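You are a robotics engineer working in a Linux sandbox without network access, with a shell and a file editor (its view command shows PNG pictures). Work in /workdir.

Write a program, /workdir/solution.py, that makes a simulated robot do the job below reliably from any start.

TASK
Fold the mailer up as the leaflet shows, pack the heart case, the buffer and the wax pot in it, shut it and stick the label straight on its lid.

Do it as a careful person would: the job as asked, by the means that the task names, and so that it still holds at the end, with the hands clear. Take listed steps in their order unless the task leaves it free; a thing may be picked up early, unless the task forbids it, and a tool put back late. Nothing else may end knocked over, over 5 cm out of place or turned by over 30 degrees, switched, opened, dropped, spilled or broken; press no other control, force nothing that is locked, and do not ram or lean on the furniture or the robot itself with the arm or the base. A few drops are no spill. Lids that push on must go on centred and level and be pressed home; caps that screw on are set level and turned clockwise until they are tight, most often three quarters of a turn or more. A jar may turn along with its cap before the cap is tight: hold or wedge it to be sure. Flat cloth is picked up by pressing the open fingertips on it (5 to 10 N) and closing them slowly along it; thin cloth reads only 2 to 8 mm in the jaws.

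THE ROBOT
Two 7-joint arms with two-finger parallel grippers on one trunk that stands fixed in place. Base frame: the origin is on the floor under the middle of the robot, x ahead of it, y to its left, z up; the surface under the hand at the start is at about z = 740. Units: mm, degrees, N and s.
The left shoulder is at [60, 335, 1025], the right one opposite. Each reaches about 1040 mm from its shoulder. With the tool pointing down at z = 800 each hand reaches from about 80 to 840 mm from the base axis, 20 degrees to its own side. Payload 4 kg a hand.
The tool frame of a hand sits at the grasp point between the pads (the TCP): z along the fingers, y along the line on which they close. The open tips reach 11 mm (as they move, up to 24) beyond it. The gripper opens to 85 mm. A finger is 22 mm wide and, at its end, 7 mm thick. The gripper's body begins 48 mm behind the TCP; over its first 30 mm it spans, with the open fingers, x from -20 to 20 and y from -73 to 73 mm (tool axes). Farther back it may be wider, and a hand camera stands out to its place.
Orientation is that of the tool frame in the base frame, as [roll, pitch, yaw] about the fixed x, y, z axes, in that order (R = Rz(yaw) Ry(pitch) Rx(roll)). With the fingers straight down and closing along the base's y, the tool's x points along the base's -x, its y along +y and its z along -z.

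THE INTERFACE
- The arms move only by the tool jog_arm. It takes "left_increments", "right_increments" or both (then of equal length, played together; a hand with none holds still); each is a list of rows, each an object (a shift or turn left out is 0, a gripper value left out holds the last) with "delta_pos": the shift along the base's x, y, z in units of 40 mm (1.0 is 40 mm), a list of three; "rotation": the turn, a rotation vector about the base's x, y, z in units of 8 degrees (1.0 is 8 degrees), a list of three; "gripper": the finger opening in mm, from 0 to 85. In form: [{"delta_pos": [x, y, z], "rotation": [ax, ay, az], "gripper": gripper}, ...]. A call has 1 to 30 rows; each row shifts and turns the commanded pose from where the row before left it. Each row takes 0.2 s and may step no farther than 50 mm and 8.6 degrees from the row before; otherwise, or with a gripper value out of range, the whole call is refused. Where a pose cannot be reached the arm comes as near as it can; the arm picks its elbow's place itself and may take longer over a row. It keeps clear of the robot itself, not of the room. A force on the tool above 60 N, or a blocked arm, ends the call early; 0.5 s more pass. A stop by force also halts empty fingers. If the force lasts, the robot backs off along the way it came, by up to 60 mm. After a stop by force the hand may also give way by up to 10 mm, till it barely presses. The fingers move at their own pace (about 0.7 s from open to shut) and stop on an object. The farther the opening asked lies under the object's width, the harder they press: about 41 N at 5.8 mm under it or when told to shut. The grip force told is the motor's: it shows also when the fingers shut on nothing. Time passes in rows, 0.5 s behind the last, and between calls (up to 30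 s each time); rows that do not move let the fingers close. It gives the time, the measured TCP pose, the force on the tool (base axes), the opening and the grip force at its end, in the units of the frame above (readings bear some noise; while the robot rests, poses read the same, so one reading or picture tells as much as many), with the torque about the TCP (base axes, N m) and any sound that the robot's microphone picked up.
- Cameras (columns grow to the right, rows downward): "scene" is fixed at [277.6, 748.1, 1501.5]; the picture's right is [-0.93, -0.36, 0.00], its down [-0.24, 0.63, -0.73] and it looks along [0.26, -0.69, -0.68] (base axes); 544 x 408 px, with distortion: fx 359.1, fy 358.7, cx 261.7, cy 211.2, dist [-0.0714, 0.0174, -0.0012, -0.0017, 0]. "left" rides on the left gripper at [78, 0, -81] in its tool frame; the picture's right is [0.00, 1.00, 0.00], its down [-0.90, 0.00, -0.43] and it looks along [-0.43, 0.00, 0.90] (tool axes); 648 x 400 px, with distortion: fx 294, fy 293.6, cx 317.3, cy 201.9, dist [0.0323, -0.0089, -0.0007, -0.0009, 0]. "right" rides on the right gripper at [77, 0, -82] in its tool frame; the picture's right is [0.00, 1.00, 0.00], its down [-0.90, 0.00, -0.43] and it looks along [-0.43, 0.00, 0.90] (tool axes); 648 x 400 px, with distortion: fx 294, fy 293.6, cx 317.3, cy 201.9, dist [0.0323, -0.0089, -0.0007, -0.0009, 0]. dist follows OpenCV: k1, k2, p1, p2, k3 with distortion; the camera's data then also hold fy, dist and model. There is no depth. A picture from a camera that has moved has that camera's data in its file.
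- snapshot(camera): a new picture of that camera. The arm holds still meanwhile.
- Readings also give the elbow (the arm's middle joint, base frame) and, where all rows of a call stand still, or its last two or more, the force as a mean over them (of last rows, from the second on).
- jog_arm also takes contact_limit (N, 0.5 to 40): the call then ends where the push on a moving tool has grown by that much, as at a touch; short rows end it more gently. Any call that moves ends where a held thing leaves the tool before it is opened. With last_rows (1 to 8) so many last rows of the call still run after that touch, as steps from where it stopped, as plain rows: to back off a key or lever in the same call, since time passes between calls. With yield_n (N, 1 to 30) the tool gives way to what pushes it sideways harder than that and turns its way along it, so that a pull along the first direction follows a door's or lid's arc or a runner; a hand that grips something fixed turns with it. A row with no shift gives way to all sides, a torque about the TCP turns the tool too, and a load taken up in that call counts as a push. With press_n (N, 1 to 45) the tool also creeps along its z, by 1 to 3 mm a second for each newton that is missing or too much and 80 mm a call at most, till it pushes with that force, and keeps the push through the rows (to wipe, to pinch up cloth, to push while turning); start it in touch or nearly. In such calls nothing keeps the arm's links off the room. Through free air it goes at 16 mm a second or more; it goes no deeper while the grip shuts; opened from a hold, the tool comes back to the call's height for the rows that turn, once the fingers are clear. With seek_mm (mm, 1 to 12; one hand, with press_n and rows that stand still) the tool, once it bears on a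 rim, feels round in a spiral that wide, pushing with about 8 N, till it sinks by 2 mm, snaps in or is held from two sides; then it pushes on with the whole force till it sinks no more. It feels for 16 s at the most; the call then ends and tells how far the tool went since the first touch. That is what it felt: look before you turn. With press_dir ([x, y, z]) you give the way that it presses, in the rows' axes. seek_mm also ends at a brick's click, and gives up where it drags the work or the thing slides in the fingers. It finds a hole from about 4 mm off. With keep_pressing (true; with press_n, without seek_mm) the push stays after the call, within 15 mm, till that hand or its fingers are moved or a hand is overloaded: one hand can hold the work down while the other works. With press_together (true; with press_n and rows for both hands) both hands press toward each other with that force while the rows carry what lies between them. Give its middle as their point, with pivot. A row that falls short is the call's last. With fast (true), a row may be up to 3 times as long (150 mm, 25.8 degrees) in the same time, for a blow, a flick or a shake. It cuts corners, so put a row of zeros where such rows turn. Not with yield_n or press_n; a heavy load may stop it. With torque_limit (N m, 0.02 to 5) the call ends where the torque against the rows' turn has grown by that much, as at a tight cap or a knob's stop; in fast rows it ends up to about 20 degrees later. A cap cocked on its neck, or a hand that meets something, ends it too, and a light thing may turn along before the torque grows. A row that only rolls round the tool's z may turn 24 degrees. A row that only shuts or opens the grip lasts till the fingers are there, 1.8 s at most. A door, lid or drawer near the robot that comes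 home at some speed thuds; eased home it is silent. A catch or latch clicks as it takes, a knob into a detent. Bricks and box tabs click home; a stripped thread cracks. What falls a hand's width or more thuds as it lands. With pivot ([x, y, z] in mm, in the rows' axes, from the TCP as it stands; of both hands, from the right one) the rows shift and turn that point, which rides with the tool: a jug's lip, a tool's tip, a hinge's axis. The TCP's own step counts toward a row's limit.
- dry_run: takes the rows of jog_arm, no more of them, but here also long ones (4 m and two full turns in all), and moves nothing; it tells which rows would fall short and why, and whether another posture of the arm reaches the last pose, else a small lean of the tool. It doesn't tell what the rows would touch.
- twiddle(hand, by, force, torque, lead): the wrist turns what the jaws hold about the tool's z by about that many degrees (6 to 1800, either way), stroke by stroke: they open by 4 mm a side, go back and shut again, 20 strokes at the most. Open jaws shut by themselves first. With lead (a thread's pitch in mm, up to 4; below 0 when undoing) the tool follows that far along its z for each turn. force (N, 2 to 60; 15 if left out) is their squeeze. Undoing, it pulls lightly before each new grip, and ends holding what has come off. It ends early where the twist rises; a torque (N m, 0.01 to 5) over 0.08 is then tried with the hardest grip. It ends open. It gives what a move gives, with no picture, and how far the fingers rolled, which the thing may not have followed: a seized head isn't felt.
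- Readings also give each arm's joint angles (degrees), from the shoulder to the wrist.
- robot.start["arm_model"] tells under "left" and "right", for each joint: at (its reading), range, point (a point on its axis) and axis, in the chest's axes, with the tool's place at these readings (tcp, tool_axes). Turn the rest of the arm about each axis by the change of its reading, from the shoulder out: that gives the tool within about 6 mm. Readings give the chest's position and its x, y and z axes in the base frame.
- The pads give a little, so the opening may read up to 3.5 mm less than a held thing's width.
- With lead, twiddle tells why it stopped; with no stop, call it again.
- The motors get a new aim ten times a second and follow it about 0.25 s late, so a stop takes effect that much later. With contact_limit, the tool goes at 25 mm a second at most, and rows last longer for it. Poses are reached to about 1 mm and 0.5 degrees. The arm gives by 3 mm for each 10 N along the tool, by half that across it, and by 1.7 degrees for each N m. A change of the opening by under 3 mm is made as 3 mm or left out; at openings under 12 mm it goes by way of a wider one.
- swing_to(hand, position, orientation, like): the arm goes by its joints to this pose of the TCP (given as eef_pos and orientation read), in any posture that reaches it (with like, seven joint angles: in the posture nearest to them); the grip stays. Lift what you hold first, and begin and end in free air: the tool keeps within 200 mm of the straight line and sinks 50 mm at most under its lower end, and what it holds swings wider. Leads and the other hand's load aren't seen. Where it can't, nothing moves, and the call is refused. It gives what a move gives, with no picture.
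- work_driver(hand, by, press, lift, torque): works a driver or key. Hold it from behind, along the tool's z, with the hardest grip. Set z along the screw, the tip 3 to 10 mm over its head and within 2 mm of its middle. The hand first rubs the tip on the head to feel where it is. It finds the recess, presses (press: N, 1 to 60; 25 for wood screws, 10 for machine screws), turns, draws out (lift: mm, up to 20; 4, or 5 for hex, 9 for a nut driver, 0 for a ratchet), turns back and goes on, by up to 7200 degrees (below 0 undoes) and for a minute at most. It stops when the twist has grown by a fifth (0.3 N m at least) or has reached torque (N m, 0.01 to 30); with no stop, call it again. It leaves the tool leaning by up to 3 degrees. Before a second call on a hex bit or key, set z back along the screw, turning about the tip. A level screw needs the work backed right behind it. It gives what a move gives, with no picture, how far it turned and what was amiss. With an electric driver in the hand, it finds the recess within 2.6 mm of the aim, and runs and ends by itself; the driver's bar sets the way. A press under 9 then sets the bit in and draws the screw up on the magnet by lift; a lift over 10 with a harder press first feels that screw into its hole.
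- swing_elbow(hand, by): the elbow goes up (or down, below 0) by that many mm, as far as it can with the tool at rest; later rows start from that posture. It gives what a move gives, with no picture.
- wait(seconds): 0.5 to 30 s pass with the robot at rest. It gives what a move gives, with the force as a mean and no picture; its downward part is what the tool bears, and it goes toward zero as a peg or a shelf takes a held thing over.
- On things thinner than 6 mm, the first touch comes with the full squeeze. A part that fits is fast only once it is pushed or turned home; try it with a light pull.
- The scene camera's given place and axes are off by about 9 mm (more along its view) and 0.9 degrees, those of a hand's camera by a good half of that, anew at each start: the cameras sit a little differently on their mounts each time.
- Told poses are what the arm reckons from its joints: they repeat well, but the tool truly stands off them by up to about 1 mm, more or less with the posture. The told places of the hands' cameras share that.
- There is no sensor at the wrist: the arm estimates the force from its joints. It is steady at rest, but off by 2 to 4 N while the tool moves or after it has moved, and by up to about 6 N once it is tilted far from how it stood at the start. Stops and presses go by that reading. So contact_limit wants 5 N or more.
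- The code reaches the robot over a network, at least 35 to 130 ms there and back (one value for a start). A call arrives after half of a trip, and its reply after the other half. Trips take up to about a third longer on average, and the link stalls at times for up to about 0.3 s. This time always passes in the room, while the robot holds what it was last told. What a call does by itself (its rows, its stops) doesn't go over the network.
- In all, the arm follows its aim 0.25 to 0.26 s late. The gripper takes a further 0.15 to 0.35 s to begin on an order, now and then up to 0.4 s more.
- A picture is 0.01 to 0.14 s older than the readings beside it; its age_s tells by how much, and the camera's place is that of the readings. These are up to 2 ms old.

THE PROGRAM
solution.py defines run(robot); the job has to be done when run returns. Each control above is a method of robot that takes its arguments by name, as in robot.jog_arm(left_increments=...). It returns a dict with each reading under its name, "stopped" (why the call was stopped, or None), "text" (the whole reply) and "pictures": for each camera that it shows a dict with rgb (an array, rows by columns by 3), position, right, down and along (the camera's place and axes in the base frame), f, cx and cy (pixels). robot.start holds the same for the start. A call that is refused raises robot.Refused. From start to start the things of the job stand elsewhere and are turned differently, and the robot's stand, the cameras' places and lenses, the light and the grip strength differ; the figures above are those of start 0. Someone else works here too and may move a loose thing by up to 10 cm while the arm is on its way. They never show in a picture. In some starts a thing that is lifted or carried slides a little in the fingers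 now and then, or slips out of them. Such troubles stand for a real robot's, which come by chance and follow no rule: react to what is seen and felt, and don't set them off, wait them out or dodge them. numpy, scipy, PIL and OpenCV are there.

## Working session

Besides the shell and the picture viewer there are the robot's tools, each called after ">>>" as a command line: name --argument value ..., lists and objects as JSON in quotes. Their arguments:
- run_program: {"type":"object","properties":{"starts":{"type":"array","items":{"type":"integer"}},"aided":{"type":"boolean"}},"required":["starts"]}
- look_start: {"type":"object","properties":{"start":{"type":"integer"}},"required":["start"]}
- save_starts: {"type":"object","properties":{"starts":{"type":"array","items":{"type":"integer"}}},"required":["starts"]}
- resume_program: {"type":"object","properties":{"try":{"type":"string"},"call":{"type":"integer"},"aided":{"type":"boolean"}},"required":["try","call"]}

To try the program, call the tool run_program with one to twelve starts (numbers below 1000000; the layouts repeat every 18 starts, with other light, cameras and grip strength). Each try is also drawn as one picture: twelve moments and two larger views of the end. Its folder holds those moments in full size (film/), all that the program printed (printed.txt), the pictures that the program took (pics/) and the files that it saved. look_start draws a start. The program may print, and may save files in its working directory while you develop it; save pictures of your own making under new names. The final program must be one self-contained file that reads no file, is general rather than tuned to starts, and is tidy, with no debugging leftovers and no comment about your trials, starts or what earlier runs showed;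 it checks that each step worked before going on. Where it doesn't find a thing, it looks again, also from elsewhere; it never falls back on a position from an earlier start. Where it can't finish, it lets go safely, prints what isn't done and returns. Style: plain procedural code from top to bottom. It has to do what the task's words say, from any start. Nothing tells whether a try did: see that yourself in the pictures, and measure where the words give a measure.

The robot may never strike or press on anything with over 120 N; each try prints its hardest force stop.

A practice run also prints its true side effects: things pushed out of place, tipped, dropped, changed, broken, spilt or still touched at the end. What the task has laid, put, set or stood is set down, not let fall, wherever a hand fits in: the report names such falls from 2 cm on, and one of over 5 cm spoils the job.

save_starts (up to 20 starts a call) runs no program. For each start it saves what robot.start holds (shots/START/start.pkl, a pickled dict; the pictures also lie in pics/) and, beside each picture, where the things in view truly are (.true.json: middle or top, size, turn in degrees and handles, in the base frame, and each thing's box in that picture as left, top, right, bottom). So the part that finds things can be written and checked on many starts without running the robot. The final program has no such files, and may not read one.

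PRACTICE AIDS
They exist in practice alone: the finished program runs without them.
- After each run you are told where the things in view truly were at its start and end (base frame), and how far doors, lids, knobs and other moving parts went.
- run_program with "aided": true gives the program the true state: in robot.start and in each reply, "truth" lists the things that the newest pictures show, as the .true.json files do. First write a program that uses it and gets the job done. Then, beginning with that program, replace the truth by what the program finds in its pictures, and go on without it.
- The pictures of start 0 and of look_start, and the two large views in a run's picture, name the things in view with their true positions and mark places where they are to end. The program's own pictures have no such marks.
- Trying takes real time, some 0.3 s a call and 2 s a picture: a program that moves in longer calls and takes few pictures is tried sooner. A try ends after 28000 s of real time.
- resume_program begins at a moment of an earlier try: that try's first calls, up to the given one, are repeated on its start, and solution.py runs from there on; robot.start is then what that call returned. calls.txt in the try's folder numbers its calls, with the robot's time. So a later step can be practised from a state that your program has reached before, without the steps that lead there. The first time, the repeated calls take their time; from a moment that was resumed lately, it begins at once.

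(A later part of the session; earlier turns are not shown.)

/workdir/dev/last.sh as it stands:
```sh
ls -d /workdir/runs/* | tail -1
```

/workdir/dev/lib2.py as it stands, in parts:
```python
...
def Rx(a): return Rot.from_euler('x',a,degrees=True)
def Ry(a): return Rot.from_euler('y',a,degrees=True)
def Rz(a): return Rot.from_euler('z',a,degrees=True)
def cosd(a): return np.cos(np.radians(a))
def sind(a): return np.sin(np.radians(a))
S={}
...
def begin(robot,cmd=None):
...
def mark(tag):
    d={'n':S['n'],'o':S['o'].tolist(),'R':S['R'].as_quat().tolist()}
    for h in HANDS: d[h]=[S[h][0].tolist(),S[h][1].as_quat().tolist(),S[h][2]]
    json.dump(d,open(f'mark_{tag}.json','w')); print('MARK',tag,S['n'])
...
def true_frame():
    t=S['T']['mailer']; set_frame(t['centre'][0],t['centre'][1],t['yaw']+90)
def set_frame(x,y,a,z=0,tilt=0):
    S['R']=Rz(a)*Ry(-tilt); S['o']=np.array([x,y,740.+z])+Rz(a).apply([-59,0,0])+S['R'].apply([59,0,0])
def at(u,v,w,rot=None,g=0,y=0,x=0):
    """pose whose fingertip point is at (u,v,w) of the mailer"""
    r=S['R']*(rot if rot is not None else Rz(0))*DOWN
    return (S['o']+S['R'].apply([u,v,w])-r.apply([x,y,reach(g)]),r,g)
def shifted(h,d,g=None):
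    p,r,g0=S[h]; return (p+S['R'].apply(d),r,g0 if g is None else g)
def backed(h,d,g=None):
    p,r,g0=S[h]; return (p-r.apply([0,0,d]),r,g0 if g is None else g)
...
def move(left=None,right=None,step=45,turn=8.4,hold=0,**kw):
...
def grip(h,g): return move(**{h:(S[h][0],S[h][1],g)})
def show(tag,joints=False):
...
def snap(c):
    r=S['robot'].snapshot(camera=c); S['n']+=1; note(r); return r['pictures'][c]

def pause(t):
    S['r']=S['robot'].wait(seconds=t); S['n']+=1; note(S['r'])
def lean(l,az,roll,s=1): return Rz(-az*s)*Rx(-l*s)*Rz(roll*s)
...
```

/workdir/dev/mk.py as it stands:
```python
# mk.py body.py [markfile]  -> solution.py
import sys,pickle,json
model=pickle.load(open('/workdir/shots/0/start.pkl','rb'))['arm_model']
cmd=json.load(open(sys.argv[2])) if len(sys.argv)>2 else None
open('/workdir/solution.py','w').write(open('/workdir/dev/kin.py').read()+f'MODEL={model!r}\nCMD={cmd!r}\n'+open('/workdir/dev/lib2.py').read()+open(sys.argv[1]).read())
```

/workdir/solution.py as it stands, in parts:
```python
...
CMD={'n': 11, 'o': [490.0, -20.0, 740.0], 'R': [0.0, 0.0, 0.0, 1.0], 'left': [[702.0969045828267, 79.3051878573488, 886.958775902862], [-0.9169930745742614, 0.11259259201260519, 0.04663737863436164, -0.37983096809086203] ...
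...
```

>>> resume_program --try "018_start0" --call 11 --aided true

```text
start 0: the program ran to its end; ended at 56 s after 11 calls; force stops 0; side effects: pk box front is still touched; picture: runs/019_start0/film.png
truly, at the start (base frame, mm): mailer middle [517.0, -25.0, 741.0], turned -106.0 degrees; heart case middle [440.0, 416.0, 748.0], turned 170.0 degrees; mailer inside top [520.0, -26.0, 743.0], turned -106.0 degrees; buffer middle [646.0, 325.0, 748.0], turned 115.0 degrees; wax pot middle [730.0, 192.0, 748.0], turned 25.0 degrees; label middle [691.0, -386.0, 815.0], turned -65.0 degrees; mailer right outer wall middle [478.0, -155.0, 741.0], turned to -0.0 degrees (shut 90.0, open 0.0); mailer right wall top middle [467.0, -194.0, 741.0], turned to 0.0 degrees (shut 90.0, open 0.0); mailer right back ear middle [573.0, -168.0, 741.0], turned to 0.0 degrees (shut 90.0, open 0.0); mailer right inner wall middle [455.0, -233.0, 741.0], turned to 0.0 degrees (shut 90.0, open 0.0); mailer right front ear middle [391.0, -114.0, 741.0], turned to -0.0 degrees (shut 90.0, open 0.0); mailer back wall middle [609.0, -52.0, 741.0], turned to -0.0 degrees (shut 90.0, open 0.0); mailer right lid wing middle [667.0, -189.0, 741.0], turned to 0.0 degrees (shut 90.0, open 0.0); mailer left front ear middle [460.0, 119.0, 741.0], turned to -0.0 degrees (shut 90.0, open 0.0); mailer front wall middle [424.0, 2.0, 741.0], turned to -0.0 degrees (shut 90.0, open 0.0); mailer lid middle [700.0, -79.0, 741.0], turned to -0.0 degrees (shut 90.0, open 0.0)
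truly, at the end (base frame, mm): mailer middle [489.0, -20.0, 743.0], turned -90.0 degrees; mailer inside top [493.0, -20.0, 744.0], turned -90.0 degrees; label middle [691.0, -386.0, 815.0], turned -65.0 degrees; mailer front wall middle [430.0, -20.0, 780.0], turned to 90.2 degrees (shut 90.0, open 0.0); mailer right front ear middle [429.0, -142.0, 777.0], turned to -2.8 degrees (shut 90.0, open 0.0); mailer left back ear middle [584.0, 102.0, 749.0], turned to 10.2 degrees (shut 90.0, open 0.0); mailer left inner wall middle [488.0, 197.0, 744.0], turned to 0.0 degrees (shut 90.0, open 0.0); mailer left wall top middle [488.0, 157.0, 744.0], turned to 0.0 degrees (shut 90.0, open 0.0); mailer left outer wall middle [489.0, 116.0, 744.0], turned to -0.5 degrees (shut 90.0, open 0.0); mailer left lid wing middle [680.0, 96.0, 744.0], turned to 0.5 degrees (shut 90.0, open 0.0); mailer right outer wall middle [490.0, -156.0, 742.0], turned to 0.8 degrees (shut 90.0, open 0.0); mailer left front ear middle [429.0, 101.0, 780.0], turned to -2.1 degrees (shut 90.0, open 0.0); mailer back wall middle [586.0, -19.0, 743.0], turned to -0.0 degrees (shut 90.0, open 0.0); mailer right wall top middle [490.0, -196.0, 742.0], turned to 0.8 degrees (shut 90.0, open 0.0); mailer right back ear middle [585.0, -141.0, 742.0], turned to 1.0 degrees (shut 90.0, open 0.0); mailer right inner wall middle [490.0, -237.0, 743.0], turned to 0.9 degrees (shut 90.0, open 0.0)
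truly, parts that move: mailer right outer wall turns from 90 (shut) to 0 (open) degrees: -0 at the start, -0 to 2.5 on the way, 0.8 at the end; mailer right wall top turns from 90 (shut) to 0 (open) degrees: 0 at the start, -0.2 to 11.3 on the way, 0.8 at the end; mailer right back ear turns from 90 (shut) to 0 (open) degrees: 0 at the start, 0 to 1.3 on the way, 1 at the end; mailer right inner wall turns from 90 (shut) to 0 (open) degrees: 0 at the start, 0 to 0.9 on the way, 0.9 at the end; mailer right front ear turns from 90 (shut) to 0 (open) degrees: -0 at the start, -2.8 to -0 on the way, -2.8 at the end; mailer back wall turns from 90 (shut) to 0 (open) degrees: -0 at the start, -0.9 to 1.7 on the way, -0 at the end; mailer right lid wing turns from 90 (shut) to 0 (open) degrees: 0 at the start, 0 to 0 on the way, 0 at the end; mailer left front ear turns from 90 (shut) to 0 (open) degrees: -0 at the start, -2.1 to -0 on the way, -2.1 at the end
#12 t34 ready: L[116.5,213.2,20.6] g0.0 F[2,2,-3] R[-58.9,-25.0,40.4] g2.9 F[0,1,0] gap 246/355
      [-34, 91, -64, 55, 10, 77, 108][404, 573, 1026] [26, 40, -18, 100, 17, 42, 37][306, -217, 1347]
      [489, -19, 742] 0.0 0 fw=90 lfe=-2 rfe=-2
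#13 t36 rolled: L[116.6,213.0,20.5] g0.0 F[2,2,-4] R[-58.6,-48.7,86.1] g2.9 F[2,0,6] gap 306/452
      [-34, 90, -64, 55, 10, 77, 108][404, 573, 1027] [-5, 36, -37, 113, 4, 28, 62][301, -359, 1368]
      [489, -31, 799] 0.0 20 fw=90 lfe=-2 rfe=-2 row=2 rwt=11
#14 t37 under: L[117.2,73.0,20.7] g0.0 F[1,3,-3] R[-58.7,-48.6,86.1] g2.9 F[2,0,5] gap 206/369
      [-24, 90, -65, 60, 9, 63, 102][442, 506, 1027] [-5, 36, -37, 113, 4, 28, 62][301, -359, 1368]
      [489, -31, 799] 0.0 20 fw=90 lfe=-2 rfe=-2 row=2 rwt=11
#15 t40 flat: L[117.3,74.1,20.5] g0.0 F[0,4,-5] R[-51.0,-26.7,40.3] g3.3 F[1,-2,4] gap 142/235
      [-24, 91, -66, 61, 9, 63, 102][441, 508, 1025] [19, 46, -22, 90, 12, 54, 46][348, -235, 1317]
      [489, -22, 759] -1.0 16 bw=1 fw=116 lbe=24 lfe=-2 rfe=-3 rwt=1
#16 t41 60: L[102.1,76.0,46.8] g0.0 F[4,6,-6] R[-52.5,-27.6,40.0] g3.3 F[-2,-5,3] gap 112/202
      [484, -23, 768] -2.0 26 bw=2 fw=127 lbe=21 lfe=-2 rbe=1 rfe=-3
#17 t42 80: L[82.2,74.9,58.7] g0.0 F[2,4,-7] R[-59.6,-27.0,40.7] g3.5 F[-2,-3,3] gap 114/208
      [480, -23, 775] -3.0 34 bw=2 fw=124 lbe=21 lfe=-2 rfe=-3
#18 t44 105: L[55.2,73.9,62.9] g0.0 F[1,3,-5] R[-65.9,-24.7,40.0] g3.3 F[-1,-2,3] gap 113/215
      [475, -20, 780] -1.0 41 bw=2 fw=121 lbe=25 lfe=-2 rfe=-3
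#19 t46 152: L[27.9,79.3,55.4] g0.0 F[23,8,17] R[-80.0,-26.4,37.4] g3.5 F[-7,-4,7] ROT2 gap 131/252
      [-27, 78, -66, 83, 18, 55, 109][421, 526, 1116] [69, 35, 23, 125, 42, 7, -1][152, -103, 1367]
      [467, -17, 781] 4.0 42 bw=1 fw=108 lbe=25 lfe=-2 rfe=-3
#20 t52 held: L[26.7,80.0,53.1] g0.0 F[21,9,15] R[-80.8,-27.2,37.4] g4.0 F[-8,-5,8] ROT2 gap 132/252
      [-28, 79, -66, 83, 18, 54, 110][420, 530, 1112] [69, 35, 23, 125, 42, 8, -1][152, -104, 1367]
      [467, -16, 780] 5.0 40 bw=2 fw=106 lbe=26 lfe=-2 rfe=-3
#21 t53 free: L[81.6,73.0,58.4] g0.0 F[0,4,-4] R[-73.7,-26.4,38.0] g3.3 F[-1,-2,5] gap 164/292
      [481, -20, 777] 0.0 34 fw=99 lbe=18 lfe=-2 rfe=-3 row=2
#22 t56 away: L[93.5,182.4,56.7] g0.0 F[1,1,-4] R[-58.9,-26.4,41.5] g2.9 F[1,0,6] gap 196/283
      [489, -20, 743] 0.0 1 fw=90 lbe=10 lfe=-2 rfe=-3
MARK back 22
real 87.04458045959473
```

```bash
cd /workdir; cat > dev/s5.py <<'EOF'
def turned(pose,pivot,rot):
    p,r,g=pose; c=S['o']+S['R'].apply(pivot); q=S['R']*rot*S['R'].inv()
    return (c+q.apply(p-c),q*r,g)
HOLD=Rx(20)*Rz(-90)
def holder(rho=0):
    return turned(at(-59,-60,42,HOLD),[0,-149,3.35],Rx(rho))
def take_front(u=-65):
    move(right=[at(u,-80,100,HOLD,g=54)])
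    move(right=at(u,-60,44,HOLD,g=54),step=30)
    move(right=holder(),hold=2); show('grip',1)
def drag(x,y,a):
    move(left=[shifted('left',[0,10,40]),at(110,200,130,lean(50,5,130))],right=[at(-85,-30,105,g=54)])
    take_front()
    set_frame(x,y,a,z=2); p2=holder(); set_frame(x,y,a)
    move(right=[p2,holder()],step=20,turn=5); show('dragged',1)
def backpush(th,d=58,v=74,off=13,dv=0):
    l=np.interp(th,[30,100],[62,52]); az=np.interp(th,[30,90],[15,20]); roll=np.interp(th,[30,90],[90,70])
    return at(59+d*cosd(th)+off*sind(th),v+dv,1.35+d*sind(th)-off*cosd(th),lean(l,az,roll))
def presser(l,w): return at(-28,-50,w,Ry(-l),g=40,x=11)
def back_wall():
    move(left=[at(130,220,90,lean(58,12,100)),backpush(30,dv=140)],right=[holder(11),holder(22)],turn=5); show('rolled',1)
    move(left=backpush(30),step=30)
    move(right=holder(0),step=15,turn=3); show('flat',1)
    grip('right',44); show('open')
    move(right=[backed('right',62),presser(15,105),presser(15,20)]); show('over')
    move(right=presser(15,-10),step=10); show('pressed',1)
    move(left=[backpush(45),backpush(60),backpush(75)],right=[presser(22,-11),presser(29,-12)],step=15); show('75')
    move(left=[backpush(90),backpush(105),backpush(120)],step=15); show('120')
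    move(left=[backpush(135),backpush(152)],step=15); show('152',1)
    pause(6); show('held',1)
    move(left=[backpush(th) for th in(130,110,90,80)]+[backpush(80,dv=120,off=25)],step=30); show('free')
    move(right=[presser(22,15),presser(15,105)]); show('R up')
    take_front(-68)
def ear(s,e,th,out=0,D=38):
    off=11*abs(cosd(th))+4.5*sind(th)+1.35+out
    return at(e*(59-D*sind(th)+off*cosd(th)),s*(95+D*cosd(th)+off*sind(th)),13,lean(50,0,180,s))
def ears(s):
    h='left' if s>0 else 'right'
    for e in(1,-1):
        move(**{h:[at(e*86,s*185,30,lean(50,0,180,s)),ear(s,e,0,14)]}); show('at ear',1)
        move(**{h:[ear(s,e,th) for th in(10,30,50,70,90,110,130,145,155)]},step=14,hold=8); show('ear155')
        move(**{h:[ear(s,e,th,3) for th in(130,100,70)]+[at(0,s*185,30,lean(50,0,180,s))]},step=30); show('ear free')
def run(robot):
    begin(robot,CMD); true_frame()
    try:
        drag(490,-20,0); mark('dragged')
        back_wall(); mark('back')
        ears(1); mark('ears'); snap('scene'); snap('left')
    except Halt: pass
    print('real',time.time()-S['t0'])
EOF
python dev/mk.py dev/s5.py runs/017_start0/mark_front.json
```

```text
(no output)
```

>>> resume_program --try "017_start0" --call 7 --aided true

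```text
start 0: the program ran to its end; ended at 62 s after 17 calls; force stops 0; side effects: none; picture: runs/020_start0/film.png
truly, at the start (base frame, mm): mailer middle [517.0, -25.0, 741.0], turned -106.0 degrees; heart case middle [440.0, 416.0, 748.0], turned 170.0 degrees; mailer inside top [520.0, -26.0, 743.0], turned -106.0 degrees; buffer middle [646.0, 325.0, 748.0], turned 115.0 degrees; wax pot middle [730.0, 192.0, 748.0], turned 25.0 degrees; label middle [691.0, -386.0, 815.0], turned -65.0 degrees; mailer right outer wall middle [478.0, -155.0, 741.0], turned to -0.0 degrees (shut 90.0, open 0.0); mailer right wall top middle [467.0, -194.0, 741.0], turned to 0.0 degrees (shut 90.0, open 0.0); mailer right back ear middle [573.0, -168.0, 741.0], turned to 0.0 degrees (shut 90.0, open 0.0); mailer right inner wall middle [455.0, -233.0, 741.0], turned to 0.0 degrees (shut 90.0, open 0.0); mailer right front ear middle [391.0, -114.0, 741.0], turned to -0.0 degrees (shut 90.0, open 0.0); mailer back wall middle [609.0, -52.0, 741.0], turned to -0.0 degrees (shut 90.0, open 0.0); mailer right lid wing middle [667.0, -189.0, 741.0], turned to 0.0 degrees (shut 90.0, open 0.0); mailer left front ear middle [460.0, 119.0, 741.0], turned to -0.0 degrees (shut 90.0, open 0.0); mailer front wall middle [424.0, 2.0, 741.0], turned to -0.0 degrees (shut 90.0, open 0.0); mailer lid middle [700.0, -79.0, 741.0], turned to -0.0 degrees (shut 90.0, open 0.0)
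truly, at the end (base frame, mm): mailer middle [493.0, -30.0, 741.0], turned -88.0 degrees; mailer inside top [497.0, -29.0, 743.0], turned -88.0 degrees; buffer middle [646.0, 325.0, 748.0], turned 115.0 degrees; label middle [691.0, -386.0, 815.0], turned -65.0 degrees; mailer front wall middle [422.0, -33.0, 777.0], turned to 70.6 degrees (shut 90.0, open 0.0); mailer right front ear middle [427.0, -154.0, 775.0], turned to -1.5 degrees (shut 90.0, open 0.0); mailer right outer wall middle [499.0, -166.0, 742.0], turned to 0.1 degrees (shut 90.0, open 0.0); mailer back wall middle [563.0, -27.0, 778.0], turned to 73.6 degrees (shut 90.0, open 0.0); mailer left back ear middle [555.0, 94.0, 777.0], turned to 4.6 degrees (shut 90.0, open 0.0); mailer left lid wing middle [592.0, 90.0, 865.0], turned to -1.0 degrees (shut 90.0, open 0.0); mailer left inner wall middle [484.0, 187.0, 742.0], turned to -0.0 degrees (shut 90.0, open 0.0); mailer right back ear middle [568.0, -148.0, 776.0], turned to -1.2 degrees (shut 90.0, open 0.0); mailer left wall top middle [486.0, 147.0, 742.0], turned to 0.9 degrees (shut 90.0, open 0.0); mailer right wall top middle [500.0, -206.0, 742.0], turned to 1.0 degrees (shut 90.0, open 0.0); mailer left outer wall middle [487.0, 106.0, 742.0], turned to 0.0 degrees (shut 90.0, open 0.0); mailer left front ear middle [416.0, 89.0, 775.0], turned to -2.1 degrees (shut 90.0, open 0.0)
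truly, parts that move: mailer right outer wall turns from 90 (shut) to 0 (open) degrees: -0 at the start, -0 to 2.6 on the way, 0.1 at the end; mailer right wall top turns from 90 (shut) to 0 (open) degrees: 0 at the start, -0.2 to 12.9 on the way, 1 at the end; mailer right back ear turns from 90 (shut) to 0 (open) degrees: 0 at the start, -2.8 to 1.4 on the way, -1.2 at the end; mailer right inner wall turns from 90 (shut) to 0 (open) degrees: 0 at the start, -0.1 to 5 on the way, 5 at the end; mailer right front ear turns from 90 (shut) to 0 (open) degrees: -0 at the start, -2.6 to -0 on the way, -1.5 at the end; mailer back wall turns from 90 (shut) to 0 (open) degrees: -0 at the start, -0.9 to 135.9 on the way, 73.6 at the end; mailer right lid wing turns from 90 (shut) to 0 (open) degrees: 0 at the start, 0 to 1.1 on the way, 1.1 at the end; mailer left front ear turns from 90 (shut) to 0 (open) degrees: -0 at the start, -2.1 to -0 on the way, -2.1 at the end
, 742] 0.0 0 fw=90 lfe=-2 rfe=-2
MARK dragged 12
#13 t35 rolled: L[115.7,213.5,20.5] g0.0 F[2,2,-3] R[-59.5,-80.6,75.1] g2.9 F[0,5,9] gap 333/516
      [-34, 91, -65, 55, 11, 77, 108][402, 575, 1022] [-35, 54, -55, 120, 1, 19, 85][330, -529, 1279]
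      [488, -29, 799] 0.0 20 fw=90 rbe=1 rfe=-2 riw=5 row=3 rwt=13
#15 t39 flat: L[115.8,74.3,19.9] g0.0 F[2,4,-4] R[-58.5,-60.8,42.7] g3.3 F[1,-3,3] gap 204/357
      [-24, 91, -65, 61, 9, 63, 102][441, 509, 1025] [-3, 40, -32, 116, 2, 21, 66][325, -350, 1351]
      [489, -21, 759] -1.0 17 fw=106 lbe=24 rbe=1 rfe=-3 rwt=1
#16 t40 open: L[116.2,73.4,19.6] g0.0 F[1,2,-4] R[-59.3,-60.8,43.6] g44.0 F[0,1,1] gap 189/352
      [487, -25, 770] 1.0 11 fw=81 lbe=9 rbe=1 rfe=-2 row=2 rwt=2
#17 t44 over: L[116.3,73.4,19.6] g0.0 F[2,1,-4] R[-17.2,-50.0,23.7] g40.0 F[-1,-2,2] gap 151/289
      [491, -31, 766] 2.0 11 fw=76 lbe=10 rbe=1 rfe=-2 row=2 rwt=1
#18 t45 pressed: L[115.3,73.4,18.2] g0.0 F[2,2,-4] R[-15.5,-48.9,8.7] g42.0 F[-3,-4,31] gap 144/281
      [-24, 91, -65, 61, 9, 63, 102][442, 508, 1026] [23, 43, -22, 111, 60, 29, 87][324, -223, 1335]
      [495, -31, 749] 1.0 8 bw=14 fw=76 lbe=35 lid=1 rbe=1 rfe=-2 row=2 rwt=1
#19 t47 75: L[88.0,74.4,55.8] g0.0 F[5,2,-6] R[-16.1,-49.9,7.7] g40.5 F[-5,-2,33] gap 129/269
      [496, -31, 741] 1.0 0 bw=79 fw=71 lbe=14 rfe=-2 rwt=1
#20 t50 120: L[45.2,72.8,61.9] g0.0 F[8,-1,-2] R[-16.7,-49.0,8.8] g41.1 F[-5,-3,32] gap 96/227
      [495, -30, 743] 2.0 1 bw=114 fw=71 lbe=13 low=-4 lwt=3 rfe=-2 rlw=1 row=1
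#21 t52 152: L[20.9,73.2,48.2] g0.0 F[11,-1,4] R[-16.8,-49.9,7.1] g42.0 F[-5,-3,30] gap 81/214
      [-29, 80, -67, 86, 20, 50, 109][417, 539, 1100] [47, 42, 2, 124, 109, 21, 27][254, -128, 1339]
      [494, -30, 741] 2.0 0 bw=136 fw=71 lbe=-1 lfe=-2 lid=-21 rbe=-2 rfe=-2
#22 t58 held: L[20.1,73.3,47.8] g0.0 F[9,0,4] R[-16.8,-49.9,7.1] g41.1 F[-5,-3,28] gap 81/214
      [-29, 80, -67, 86, 20, 51, 109][418, 538, 1102] [47, 42, 2, 124, 110, 21, 27][254, -128, 1339]
      [493, -30, 741] 2.0 0 bw=136 fw=71 lbe=-2 lfe=-2 lid=-22 rbe=-3 rfe=-2
#23 t61 free: L[94.1,193.6,54.8] g0.0 F[2,2,-4] R[-16.7,-50.0,7.1] g41.1 F[-4,-3,29] gap 222/350
      [493, -30, 741] 2.0 0 bw=74 fw=71 lbe=5 rbe=-1 rfe=-2
STOP stopped in row 1 (right hand): the held thing left the tool; the commanded pose is now the measured one
#24 t62 stopped: L[93.9,193.6,54.9] g0.0 F[2,1,-4] R[-17.4,-49.6,13.7] g39.2 F[-1,0,-1] gap 220/336
      [493, -30, 741] 2.0 0 bw=74 fw=71 lbe=5 rbe=-1 rfe=-2
real 110.8365831375122
```

```bash
cd /workdir; cat $(sh dev/last.sh)/printed.txt | head -40
```

```text
#11 t31 grip: L[110.0,200.1,130.1] g0.0 F[0,2,-3] R[-58.9,-60.6,41.6] g2.9 F[0,2,1] gap 262/401
      [-15, 78, -54, 32, 3, 92, 61][454, 445, 1119] [3, 38, -26, 116, -1, 16, 54][317, -321, 1358]
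      [520, -26, 742] -14.0 0 fw=90 rfe=-2
#12 t33 dragged: L[186.2,160.6,130.2] g0.0 F[1,2,-3] R[-58.8,-60.8,42.2] g2.9 F[-2,1,1] gap 288/408
      [-15, 78, -54, 32, 3, 92, 61][454, 445, 1119] [-3, 40, -32, 115, 4, 22, 64][327, -350, 1350]
      [489, -19, 742] 0.0 0 fw=90 lfe=-2 rfe=-2
MARK dragged 12
#13 t35 rolled: L[115.7,213.5,20.5] g0.0 F[2,2,-3] R[-59.5,-80.6,75.1] g2.9 F[0,5,9] gap 333/516
      [-34, 91, -65, 55, 11, 77, 108][402, 575, 1022] [-35, 54, -55, 120, 1, 19, 85][330, -529, 1279]
      [488, -29, 799] 0.0 20 fw=90 rbe=1 rfe=-2 riw=5 row=3 rwt=13
#15 t39 flat: L[115.8,74.3,19.9] g0.0 F[2,4,-4] R[-58.5,-60.8,42.7] g3.3 F[1,-3,3] gap 204/357
      [-24, 91, -65, 61, 9, 63, 102][441, 509, 1025] [-3, 40, -32, 116, 2, 21, 66][325, -350, 1351]
      [489, -21, 759] -1.0 17 fw=106 lbe=24 rbe=1 rfe=-3 rwt=1
#16 t40 open: L[116.2,73.4,19.6] g0.0 F[1,2,-4] R[-59.3,-60.8,43.6] g44.0 F[0,1,1] gap 189/352
      [487, -25, 770] 1.0 11 fw=81 lbe=9 rbe=1 rfe=-2 row=2 rwt=2
#17 t44 over: L[116.3,73.4,19.6] g0.0 F[2,1,-4] R[-17.2,-50.0,23.7] g40.0 F[-1,-2,2] gap 151/289
      [491, -31, 766] 2.0 11 fw=76 lbe=10 rbe=1 rfe=-2 row=2 rwt=1
#18 t45 pressed: L[115.3,73.4,18.2] g0.0 F[2,2,-4] R[-15.5,-48.9,8.7] g42.0 F[-3,-4,31] gap 144/281
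      [-24, 91, -65, 61, 9, 63, 102][442, 508, 1026] [23, 43, -22, 111, 60, 29, 87][324, -223, 1335]
      [495, -31, 749] 1.0 8 bw=14 fw=76 lbe=35 lid=1 rbe=1 rfe=-2 row=2 rwt=1
#19 t47 75: L[88.0,74.4,55.8] g0.0 F[5,2,-6] R[-16.1,-49.9,7.7] g40.5 F[-5,-2,33] gap 129/269
      [496, -31, 741] 1.0 0 bw=79 fw=71 lbe=14 rfe=-2 rwt=1
#20 t50 120: L[45.2,72.8,61.9] g0.0 F[8,-1,-2] R[-16.7,-49.0,8.8] g41.1 F[-5,-3,32] gap 96/227
      [495, -30, 743] 2.0 1 bw=114 fw=71 lbe=13 low=-4 lwt=3 rfe=-2 rlw=1 row=1
#21 t52 152: L[20.9,73.2,48.2] g0.0 F[11,-1,4] R[-16.8,-49.9,7.1] g42.0 F[-5,-3,30] gap 81/214
      [-29, 80, -67, 86, 20, 50, 109][417, 539, 1100] [47, 42, 2, 124, 109, 21, 27][254, -128, 1339]
      [494, -30, 741] 2.0 0 bw=136 fw=71 lbe=-1 lfe=-2 lid=-21 rbe=-2 rfe=-2
#22 t58 held: L[20.1,73.3,47.8] g0.0 F[9,0,4] R[-16.8,-49.9,7.1] g41.1 F[-5,-3,28] gap 81/214
      [-29, 80, -67, 86, 20, 51, 109][418, 538, 1102] [47, 42, 2, 124, 110, 21, 27][254, -128, 1339]
      [493, -30, 741] 2.0 0 bw=136 fw=71 lbe=-2 lfe=-2 lid=-22 rbe=-3 rfe=-2
#23 t61 free: L[94.1,193.6,54.8] g0.0 F[2,2,-4] R[-16.7,-50.0,7.1] g41.1 F[-4,-3,29] gap 222/350
      [493, -30, 741] 2.0 0 bw=74 fw=71 lbe=5 rbe=-1 rfe=-2
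STOP stopped in row 1 (right hand): the held thing left the tool; the commanded pose is now the measured one
#24 t62 stopped: L[93.9,193.6,54.9] g0.0 F[2,1,-4] R[-17.4,-49.6,13.7] g39.2 F[-1,0,-1] gap 220/336
      [493, -30, 741] 2.0 0 bw=74 fw=71 lbe=5 rbe=-1 rfe=-2
real 110.8365831375122
```

```bash
cd /workdir; ls runs/020_start0/film; python - <<'EOF'
from PIL import Image
import glob
fs=sorted(glob.glob('/workdir/runs/020_start0/film/*'))
print([Image.open(f).size for f in fs])
EOF
```

```text
00_22s.png
01_29s.png
02_29s.png
03_35s.png
04_35s.png
05_44s.png
06_44s.png
07_50s.png
08_50s.png
09_58s.png
10_58s.png
11_62s.png
[(640, 400), (640, 400), (640, 400), (640, 400), (640, 400), (640, 400), (640, 400), (640, 400), (640, 400), (640, 400), (640, 400), (640, 400)]
```

View /workdir/runs/020_start0/film.png

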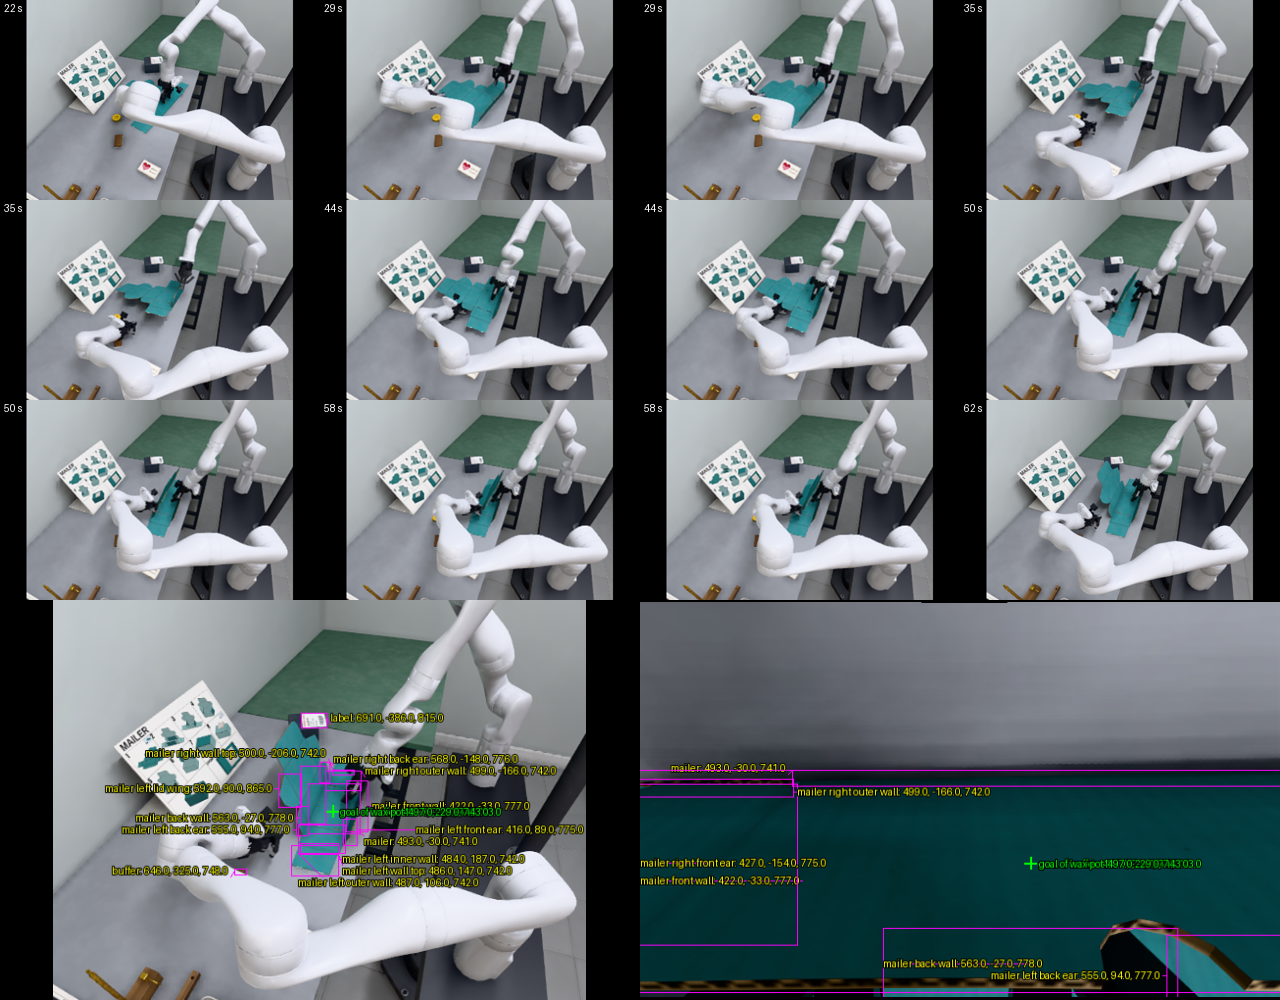

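```bash
cd /workdir; python - <<'EOF'
s=open('dev/s5.py').read()
s=s[:s.index('def run(robot)')]+'''def run(robot):
    begin(robot,CMD); S['n']=22; S['left']=backpush(152); S['right']=presser(29,-12)
    try:
        move(right=presser(35,-12)); show('R35',1)
        move(right=presser(41,-12)); show('R41',1)
        move(left=backpush(160),step=10); show('160')
        move(left=backpush(168),step=10); show('168')
        pause(6); show('held')
        move(left=[backpush(th) for th in(140,110,90,80)]+[backpush(80,dv=120,off=25)],step=30); show('free')
        pause(3); show('free')
    except Halt: pass
'''
open('dev/e3.py','w').write(s)
EOF
python dev/mk.py dev/e3.py runs/020_start0/mark_dragged.json
```

```text
(no output)
```

>>> resume_program --try "020_start0" --call 22 --aided true

```text
start 0: the program ran to its end; ended at 74 s after 7 calls; force stops 0; side effects: pk box is still touched; pk box front is still touched; picture: runs/021_start0/film.png
truly, at the start (base frame, mm): mailer middle [517.0, -25.0, 741.0], turned -106.0 degrees; heart case middle [440.0, 416.0, 748.0], turned 170.0 degrees; mailer inside top [520.0, -26.0, 743.0], turned -106.0 degrees; buffer middle [646.0, 325.0, 748.0], turned 115.0 degrees; wax pot middle [730.0, 192.0, 748.0], turned 25.0 degrees; label middle [691.0, -386.0, 815.0], turned -65.0 degrees; mailer right outer wall middle [478.0, -155.0, 741.0], turned to -0.0 degrees (shut 90.0, open 0.0); mailer right wall top middle [467.0, -194.0, 741.0], turned to 0.0 degrees (shut 90.0, open 0.0); mailer right back ear middle [573.0, -168.0, 741.0], turned to 0.0 degrees (shut 90.0, open 0.0); mailer right inner wall middle [455.0, -233.0, 741.0], turned to 0.0 degrees (shut 90.0, open 0.0); mailer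 right front ear middle [391.0, -114.0, 741.0], turned to -0.0 degrees (shut 90.0, open 0.0); mailer back wall middle [609.0, -52.0, 741.0], turned to -0.0 degrees (shut 90.0, open 0.0); mailer right lid wing middle [667.0, -189.0, 741.0], turned to 0.0 degrees (shut 90.0, open 0.0); mailer left front ear middle [460.0, 119.0, 741.0], turned to -0.0 degrees (shut 90.0, open 0.0); mailer front wall middle [424.0, 2.0, 741.0], turned to -0.0 degrees (shut 90.0, open 0.0); mailer lid middle [700.0, -79.0, 741.0], turned to -0.0 degrees (shut 90.0, open 0.0)
truly, at the end (base frame, mm): mailer middle [493.0, -29.0, 741.0], turned -87.0 degrees; mailer inside top [497.0, -29.0, 743.0], turned -87.0 degrees; buffer middle [646.0, 325.0, 748.0], turned 115.0 degrees; label middle [691.0, -386.0, 815.0], turned -65.0 degrees; mailer front wall middle [414.0, -33.0, 772.0], turned to 56.2 degrees (shut 90.0, open 0.0); mailer right front ear middle [419.0, -154.0, 771.0], turned to -1.5 degrees (shut 90.0, open 0.0); mailer right outer wall middle [499.0, -165.0, 742.0], turned to 0.1 degrees (shut 90.0, open 0.0); mailer back wall middle [557.0, -27.0, 779.0], turned to 83.3 degrees (shut 90.0, open 0.0); mailer left back ear middle [554.0, 95.0, 777.0], turned to -5.9 degrees (shut 90.0, open 0.0); mailer left lid wing middle [572.0, 89.0, 871.0], turned to -1.0 degrees (shut 90.0, open 0.0); mailer left inner wall middle [484.0, 187.0, 742.0], turned to -0.0 degrees (shut 90.0, open 0.0); mailer left wall top middle [485.0, 147.0, 742.0], turned to 0.8 degrees (shut 90.0, open 0.0); mailer right back ear middle [567.0, -147.0, 777.0], turned to -11.9 degrees (shut 90.0, open 0.0); mailer right wall top middle [501.0, -206.0, 742.0], turned to 1.0 degrees (shut 90.0, open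 0.0); mailer left outer wall middle [487.0, 106.0, 742.0], turned to 0.0 degrees (shut 90.0, open 0.0); mailer left front ear middle [408.0, 88.0, 771.0], turned to -2.1 degrees (shut 90.0, open 0.0)
truly, parts that move: mailer right outer wall turns from 90 (shut) to 0 (open) degrees: -0 at the start, -0 to 2.6 on the way, 0.1 at the end; mailer right wall top turns from 90 (shut) to 0 (open) degrees: 0 at the start, -0.2 to 12.9 on the way, 1 at the end; mailer right back ear turns from 90 (shut) to 0 (open) degrees: 0 at the start, -11.9 to 1.4 on the way, -11.9 at the end; mailer right inner wall turns from 90 (shut) to 0 (open) degrees: 0 at the start, -0.1 to 5 on the way, 5 at the end; mailer right front ear turns from 90 (shut) to 0 (open) degrees: -0 at the start, -2.6 to -0 on the way, -1.5 at the end; mailer back wall turns from 90 (shut) to 0 (open) degrees: -0 at the start, -0.9 to 146.6 on the way, 83.3 at the end; mailer right lid wing turns from 90 (shut) to 0 (open) degrees: 0 at the start, 0 to 1.1 on the way, 1 at the end; mailer left front ear turns from 90 (shut) to 0 (open) degrees: -0 at the start, -2.1 to -0 on the way, -2.1 at the end
#23 t59 R35: L[19.1,73.4,46.7] g0.0 F[8,1,2] R[-17.2,-49.6,8.2] g41.1 F[-4,-4,28] gap 83/228
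      [-29, 80, -67, 86, 20, 51, 109][418, 538, 1102] [48, 44, -3, 127, 118, 34, 14][262, -116, 1326]
      [493, -30, 741] 2.0 0 bw=137 fw=63 lbe=-4 lid=-16 rbe=-4 rfe=-2
#24 t60 R41: L[18.2,73.5,46.1] g0.0 F[7,0,2] R[-17.6,-49.9,9.2] g40.7 F[-3,-1,28] gap 86/242
      [-29, 80, -67, 86, 20, 50, 109][418, 538, 1101] [50, 48, -6, 130, 122, 44, 6][266, -97, 1309]
      [493, -30, 741] 2.0 0 bw=138 fw=56 lbe=-6 lid=-11 rbe=-6 rfe=-2
#25 t60 160: L[16.3,73.2,43.3] g0.0 F[9,0,8] R[-17.6,-49.8,9.2] g40.7 F[-2,-2,27] gap 84/241
      [493, -30, 741] 2.0 0 bw=142 fw=56 lbe=-12 lfe=-2 lid=-16 rfe=-2
#26 t61 168: L[14.0,73.1,40.4] g0.0 F[10,1,16] R[-17.7,-49.7,9.2] g40.7 F[-2,-2,27] gap 83/239
      [493, -30, 741] 2.0 0 bw=145 fw=56 lbe=-21 lfe=-2 lid=-23 rfe=-2
#27 t68 held: L[12.9,72.9,39.5] g0.0 F[10,1,14] R[-17.8,-49.6,9.2] g40.7 F[-2,-2,27] gap 82/239
      [493, -30, 741] 3.0 0 bw=147 fw=56 lbe=-24 lfe=-2 lid=-25 rfe=-2
#28 t70 free: L[94.2,194.0,54.7] g0.0 F[0,1,-3] R[-17.8,-49.4,9.3] g40.7 F[-2,-2,27] gap 228/340
      [493, -29, 741] 3.0 0 bw=83 fw=56 lbe=-6 rbe=-12 rfe=-2
#29 t74 free: L[93.9,194.0,55.1] g0.0 F[0,1,-2] R[-17.7,-49.4,9.3] g40.7 F[-2,-2,27] gap 228/340
      [493, -29, 741] 3.0 0 bw=83 fw=56 lbe=-6 rbe=-12 rfe=-2
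```

```bash
cd /workdir; cat > dev/s6.py <<'EOF'
def turned(pose,pivot,rot):
    p,r,g=pose; c=S['o']+S['R'].apply(pivot); q=S['R']*rot*S['R'].inv()
    return (c+q.apply(p-c),q*r,g)
HOLD=Rx(20)*Rz(-90)
def holder(rho=0,t=0):
    return turned(turned(at(-59,-60,42,HOLD),[-59,0,1.35],Ry(t)),[0,-149,3.35],Rx(rho))
def take_front(u=-65):
    move(right=[at(u,-80,100,HOLD,g=54)])
    move(right=at(u,-60,44,HOLD,g=54),step=30)
    move(right=holder(),hold=2); show('grip',1)
def drag(x,y,a):
    move(left=[shifted('left',[0,10,40]),at(40,200,110,lean(50,0,180))],right=[at(-85,-30,105,g=54)])
    take_front()
    set_frame(x,y,a,z=2); p2=holder(); set_frame(x,y,a)
    move(right=[p2,holder()],step=20,turn=5); show('dragged',1)
def backpush(th,d=58,v=74,off=13,dv=0):
    l=np.interp(th,[30,100],[62,52]); az=np.interp(th,[30,90],[15,20]); roll=np.interp(th,[30,90],[90,70])
    return at(59+d*cosd(th)+off*sind(th),v+dv,1.35+d*sind(th)-off*cosd(th),lean(l,az,roll))
def back_wall():
    move(left=[at(130,230,70,lean(58,12,100)),backpush(30,dv=140)]); show('ready',1)
    move(right=[holder(11),holder(22)],turn=5); show('rolled',1)
    move(left=backpush(30),step=30)
    move(right=holder(0),step=15,turn=3); show('flat',1)
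    move(left=[backpush(45),backpush(60),backpush(75)],step=15); show('75')
    move(left=[backpush(90),backpush(105),backpush(115)],step=15); show('115')
    move(left=[backpush(128),backpush(140),backpush(154),backpush(168)],right=[holder(0,-12),holder(0,-24)],step=15); show('168',1)
    pause(6); show('held',1)
    move(left=[backpush(th) for th in(140,110,90,80)]+[backpush(80,dv=120,off=25)],right=[holder(0,-24)]*3+[holder()],step=30); show('free')
def ear(s,e,th,out=0,D=38):
    off=11*abs(cosd(th))+4.5*sind(th)+1.35+out
    return at(e*(59-D*sind(th)+off*cosd(th)),s*(95+D*cosd(th)+off*sind(th)),13,lean(50,0,180,s))
def fold_ear(s,e):
    h='left' if s>0 else 'right'
    move(**{h:[at(e*92,s*185,30,lean(50,0,180,s)),ear(s,e,0,20)]}); show('at ear',1)
    move(**{h:[ear(s,e,th) for th in(10,30,50,70,90,110,130,145,158)]},step=14,hold=8); show('ear158')
    move(**{h:[ear(s,e,th,3) for th in(130,100,70)]+[at(e*20,s*185,40,lean(50,0,180,s))]},step=30); show('ear free')
def run(robot):
    begin(robot,CMD)
    try:
        move(left=at(40,200,110,lean(50,0,180)))
        fold_ear(1,-1); mark('fe')
        back_wall(); mark('back')
        fold_ear(1,1); mark('ears'); snap('scene'); snap('left')
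    except Halt: pass
    print('real',time.time()-S['t0'])
EOF
python dev/mk.py dev/s6.py runs/020_start0/mark_dragged.json
```

```text
(no output)
```

>>> resume_program --try "020_start0" --call 12 --aided true

```text
start 0: the program ran to its end; ended at 78 s after 18 calls; force stops 0; side effects: pk box front is still touched; picture: runs/022_start0/film.png
truly, at the start (base frame, mm): mailer middle [517.0, -25.0, 741.0], turned -106.0 degrees; heart case middle [440.0, 416.0, 748.0], turned 170.0 degrees; mailer inside top [520.0, -26.0, 743.0], turned -106.0 degrees; buffer middle [646.0, 325.0, 748.0], turned 115.0 degrees; wax pot middle [730.0, 192.0, 748.0], turned 25.0 degrees; label middle [691.0, -386.0, 815.0], turned -65.0 degrees; mailer right outer wall middle [478.0, -155.0, 741.0], turned to -0.0 degrees (shut 90.0, open 0.0); mailer right wall top middle [467.0, -194.0, 741.0], turned to 0.0 degrees (shut 90.0, open 0.0); mailer right back ear middle [573.0, -168.0, 741.0], turned to 0.0 degrees (shut 90.0, open 0.0); mailer right inner wall middle [455.0, -233.0, 741.0], turned to 0.0 degrees (shut 90.0, open 0.0); mailer right front ear middle [391.0, -114.0, 741.0], turned to -0.0 degrees (shut 90.0, open 0.0); mailer back wall middle [609.0, -52.0, 741.0], turned to -0.0 degrees (shut 90.0, open 0.0); mailer right lid wing middle [667.0, -189.0, 741.0], turned to 0.0 degrees (shut 90.0, open 0.0); mailer left front ear middle [460.0, 119.0, 741.0], turned to -0.0 degrees (shut 90.0, open 0.0); mailer front wall middle [424.0, 2.0, 741.0], turned to -0.0 degrees (shut 90.0, open 0.0); mailer lid middle [700.0, -79.0, 741.0], turned to -0.0 degrees (shut 90.0, open 0.0)
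truly, at the end (base frame, mm): mailer middle [488.0, -17.0, 745.0], turned -90.0 degrees; mailer inside top [492.0, -17.0, 746.0], turned -90.0 degrees; buffer middle [646.0, 325.0, 748.0], turned 115.0 degrees; wax pot middle [730.0, 192.0, 748.0], turned 25.0 degrees; label middle [691.0, -386.0, 815.0], turned -65.0 degrees; mailer left inner wall middle [488.0, 200.0, 750.0], turned to 1.0 degrees (shut 90.0, open 0.0); mailer left wall top middle [488.0, 160.0, 749.0], turned to 1.0 degrees (shut 90.0, open 0.0); mailer right front ear middle [429.0, -139.0, 777.0], turned to -1.1 degrees (shut 90.0, open 0.0); mailer front wall middle [429.0, -18.0, 782.0], turned to 90.0 degrees (shut 90.0, open 0.0); mailer left outer wall middle [488.0, 119.0, 748.0], turned to -1.3 degrees (shut 90.0, open 0.0); mailer left back ear middle [548.0, 83.0, 792.0], turned to 77.0 degrees (shut 90.0, open 0.0); mailer right outer wall middle [488.0, -153.0, 741.0], turned to 1.8 degrees (shut 90.0, open 0.0); mailer left front ear middle [456.0, 79.0, 784.0], turned to 84.5 degrees (shut 90.0, open 0.0); mailer right back ear middle [569.0, -139.0, 770.0], turned to -1.1 degrees (shut 90.0, open 0.0); mailer back wall middle [570.0, -18.0, 775.0], turned to 53.6 degrees (shut 90.0, open 0.0); mailer left lid wing middle [635.0, 94.0, 847.0], turned to -19.1 degrees (shut 90.0, open 0.0)
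truly, parts that move: mailer right outer wall turns from 90 (shut) to 0 (open) degrees: -0 at the start, -0 to 2.6 on the way, 1.8 at the end; mailer right wall top turns from 90 (shut) to 0 (open) degrees: 0 at the start, -0.2 to 13 on the way, 1 at the end; mailer right back ear turns from 90 (shut) to 0 (open) degrees: 0 at the start, -2 to 1.4 on the way, -1.1 at the end; mailer right inner wall turns from 90 (shut) to 0 (open) degrees: 0 at the start, -0.1 to 5.3 on the way, 5.3 at the end; mailer right front ear turns from 90 (shut) to 0 (open) degrees: -0 at the start, -2.3 to -0 on the way, -1.1 at the end; mailer back wall turns from 90 (shut) to 0 (open) degrees: -0 at the start, -0.7 to 136.7 on the way, 53.6 at the end; mailer right lid wing turns from 90 (shut) to 0 (open) degrees: 0 at the start, 0 to 1.2 on the way, 1.2 at the end; mailer left front ear turns from 90 (shut) to 0 (open) degrees: -0 at the start, -2.1 to 155.6 on the way, 84.5 at the end
 g2.9 F[0,2,1] gap 310/465
      [-35, 93, -69, 56, 15, 77, 105][399, 579, 1012] [-2, 40, -31, 115, 2, 22, 66][326, -346, 1350]
      [489, -19, 742] 0.0 0 fw=90 lfe=85 rfe=-2
#18 t49 rolled: L[114.7,213.7,19.8] g0.0 F[2,0,-4] R[-59.0,-81.3,75.5] g2.9 F[1,2,9] gap 333/517
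      [-35, 93, -69, 56, 15, 77, 105][399, 579, 1012] [-35, 54, -55, 120, 1, 19, 85][329, -530, 1279]
      [489, -29, 800] 0.0 21 fw=90 lfe=85 rbe=1 rfe=-2 riw=5 row=3 rwt=13
#20 t52 flat: L[116.1,75.4,17.4] g0.0 F[2,3,-4] R[-57.5,-60.7,44.3] g3.3 F[0,-2,4] ROT2 gap 205/364
      [-25, 93, -70, 61, 15, 64, 98][438, 515, 1009] [-4, 39, -32, 117, 2, 19, 66][323, -352, 1353]
      [494, -18, 752] -1.0 5 bw=15 fw=92 lbe=35 lfe=85 low=-2 lid=1 rfe=-2 row=2 rwt=1
#21 t54 75: L[88.2,76.0,53.0] g0.0 F[6,4,-10] R[-60.4,-60.9,45.2] g3.3 F[-5,-4,10] gap 180/317
      [488, -16, 753] 0.0 5 bw=60 fw=92 lbe=31 lfe=84 low=-2 rfe=-2 row=2 rwt=1
#22 t56 115: L[52.9,77.9,59.2] g0.0 F[8,5,-7] R[-65.0,-61.1,44.0] g3.5 F[-9,-2,8] gap 154/293
      [480, -14, 751] 3.0 4 bw=92 fw=92 lbe=15 lfe=84 low=-2 lid=-10 rbe=-2 rfe=-2 row=2
#23 t58 168: L[13.4,75.0,35.7] g0.0 F[11,4,10] R[-82.6,-62.1,38.3] g3.5 F[-7,-2,8] ROT2 gap 152/327
      [-30, 84, -70, 87, 26, 50, 106][416, 549, 1078] [23, 33, -10, 140, 0, -21, 66][271, -245, 1379]
      [476, -15, 741] 4.0 0 bw=136 fw=67 lfe=84 lwt=1 lid=-13 rfe=-1 rlw=1
#24 t64 held: L[12.9,75.0,35.3] g0.0 F[10,4,9] R[-82.6,-62.2,38.1] g3.5 F[-9,-3,8] ROT2 gap 152/329
      [-30, 84, -70, 87, 26, 50, 106][416, 549, 1077] [23, 33, -11, 140, 0, -22, 66][273, -246, 1378]
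      [476, -15, 741] 4.0 0 bw=137 fw=67 lbe=-3 lfe=84 lwt=1 lid=-15 rfe=-1 rlw=1
#25 t67 free: L[93.0,193.3,54.8] g0.0 F[4,1,-4] R[-59.4,-60.5,42.8] g2.9 F[0,0,1] gap 270/411
      [489, -17, 745] 0.0 2 bw=74 fw=90 lbe=4 liw=1 lwt=1 rbe=-1 rfe=-1 row=2
MARK back 25
#26 t71 at ear: L[91.8,132.3,13.0] g0.0 F[2,3,-4] R[-59.4,-60.6,42.8] g2.9 F[0,0,0] gap 220/369
      [-29, 70, -45, 89, -13, 36, 19][402, 526, 1172] [-3, 40, -33, 115, 6, 22, 62][327, -349, 1350]
      [489, -17, 745] 0.0 2 fw=90 lbe=4 lfe=84 liw=1 lwt=1 rbe=-1 rfe=-1 row=2
#27 t76 ear158: L[32.4,63.8,13.6] g0.0 F[-1,2,-3] R[-58.7,-60.5,42.8] g3.3 F[2,-1,3] gap 137/286
      [490, -17, 745] -1.0 2 bw=53 fw=90 lbe=143 lfe=84 low=-1 rfe=-1 row=2
#28 t78 ear free: L[20.7,184.9,40.2] g0.0 F[1,2,-4] R[-59.8,-60.5,42.7] g2.9 F[-2,0,3] gap 228/392
      [488, -17, 745] 0.0 2 fw=90 lbe=77 lfe=84 low=-1 rbe=-1 rfe=-1 row=2
MARK ears 28
real 165.94281601905823
```

```bash
cd /workdir; cat $(sh dev/last.sh)/printed.txt | head -16
```

```text
#14 t37 at ear: L[-91.9,133.4,13.4] g0.0 F[2,2,-3] R[-58.8,-60.6,42.1] g2.9 F[-2,0,1] gap 179/346
      [-41, 69, -50, 125, -16, 10, 28][349, 592, 1183] [-3, 40, -32, 115, 4, 22, 64][327, -349, 1350]
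      [489, -19, 742] 0.0 0 fw=90 lfe=-2 rfe=-2
#15 t42 ear158: L[-32.5,64.8,13.8] g0.0 F[4,2,-5] R[-59.7,-60.8,41.5] g2.9 F[-1,1,0] gap 116/278
      [488, -19, 742] 0.0 0 fw=90 lfe=156 rfe=-2
#16 t44 ear free: L[-20.2,185.3,40.1] g0.0 F[1,2,-4] R[-59.5,-60.7,41.6] g2.9 F[-1,1,1] gap 222/388
      [489, -19, 742] 0.0 0 fw=90 lfe=85 rfe=-2
MARK fe 16
#17 t47 ready: L[114.9,213.6,20.0] g0.0 F[2,0,-4] R[-59.4,-60.7,41.5] g2.9 F[0,2,1] gap 310/465
      [-35, 93, -69, 56, 15, 77, 105][399, 579, 1012] [-2, 40, -31, 115, 2, 22, 66][326, -346, 1350]
      [489, -19, 742] 0.0 0 fw=90 lfe=85 rfe=-2
#18 t49 rolled: L[114.7,213.7,19.8] g0.0 F[2,0,-4] R[-59.0,-81.3,75.5] g2.9 F[1,2,9] gap 333/517
      [-35, 93, -69, 56, 15, 77, 105][399, 579, 1012] [-35, 54, -55, 120, 1, 19, 85][329, -530, 1279]
      [489, -29, 800] 0.0 21 fw=90 lfe=85 rbe=1 rfe=-2 riw=5 row=3 rwt=13
#20 t52 flat: L[116.1,75.4,17.4] g0.0 F[2,3,-4] R[-57.5,-60.7,44.3] g3.3 F[0,-2,4] ROT2 gap 205/364
      [-25, 93, -70, 61, 15, 64, 98][438, 515, 1009] [-4, 39, -32, 117, 2, 19, 66][323, -352, 1353]
```

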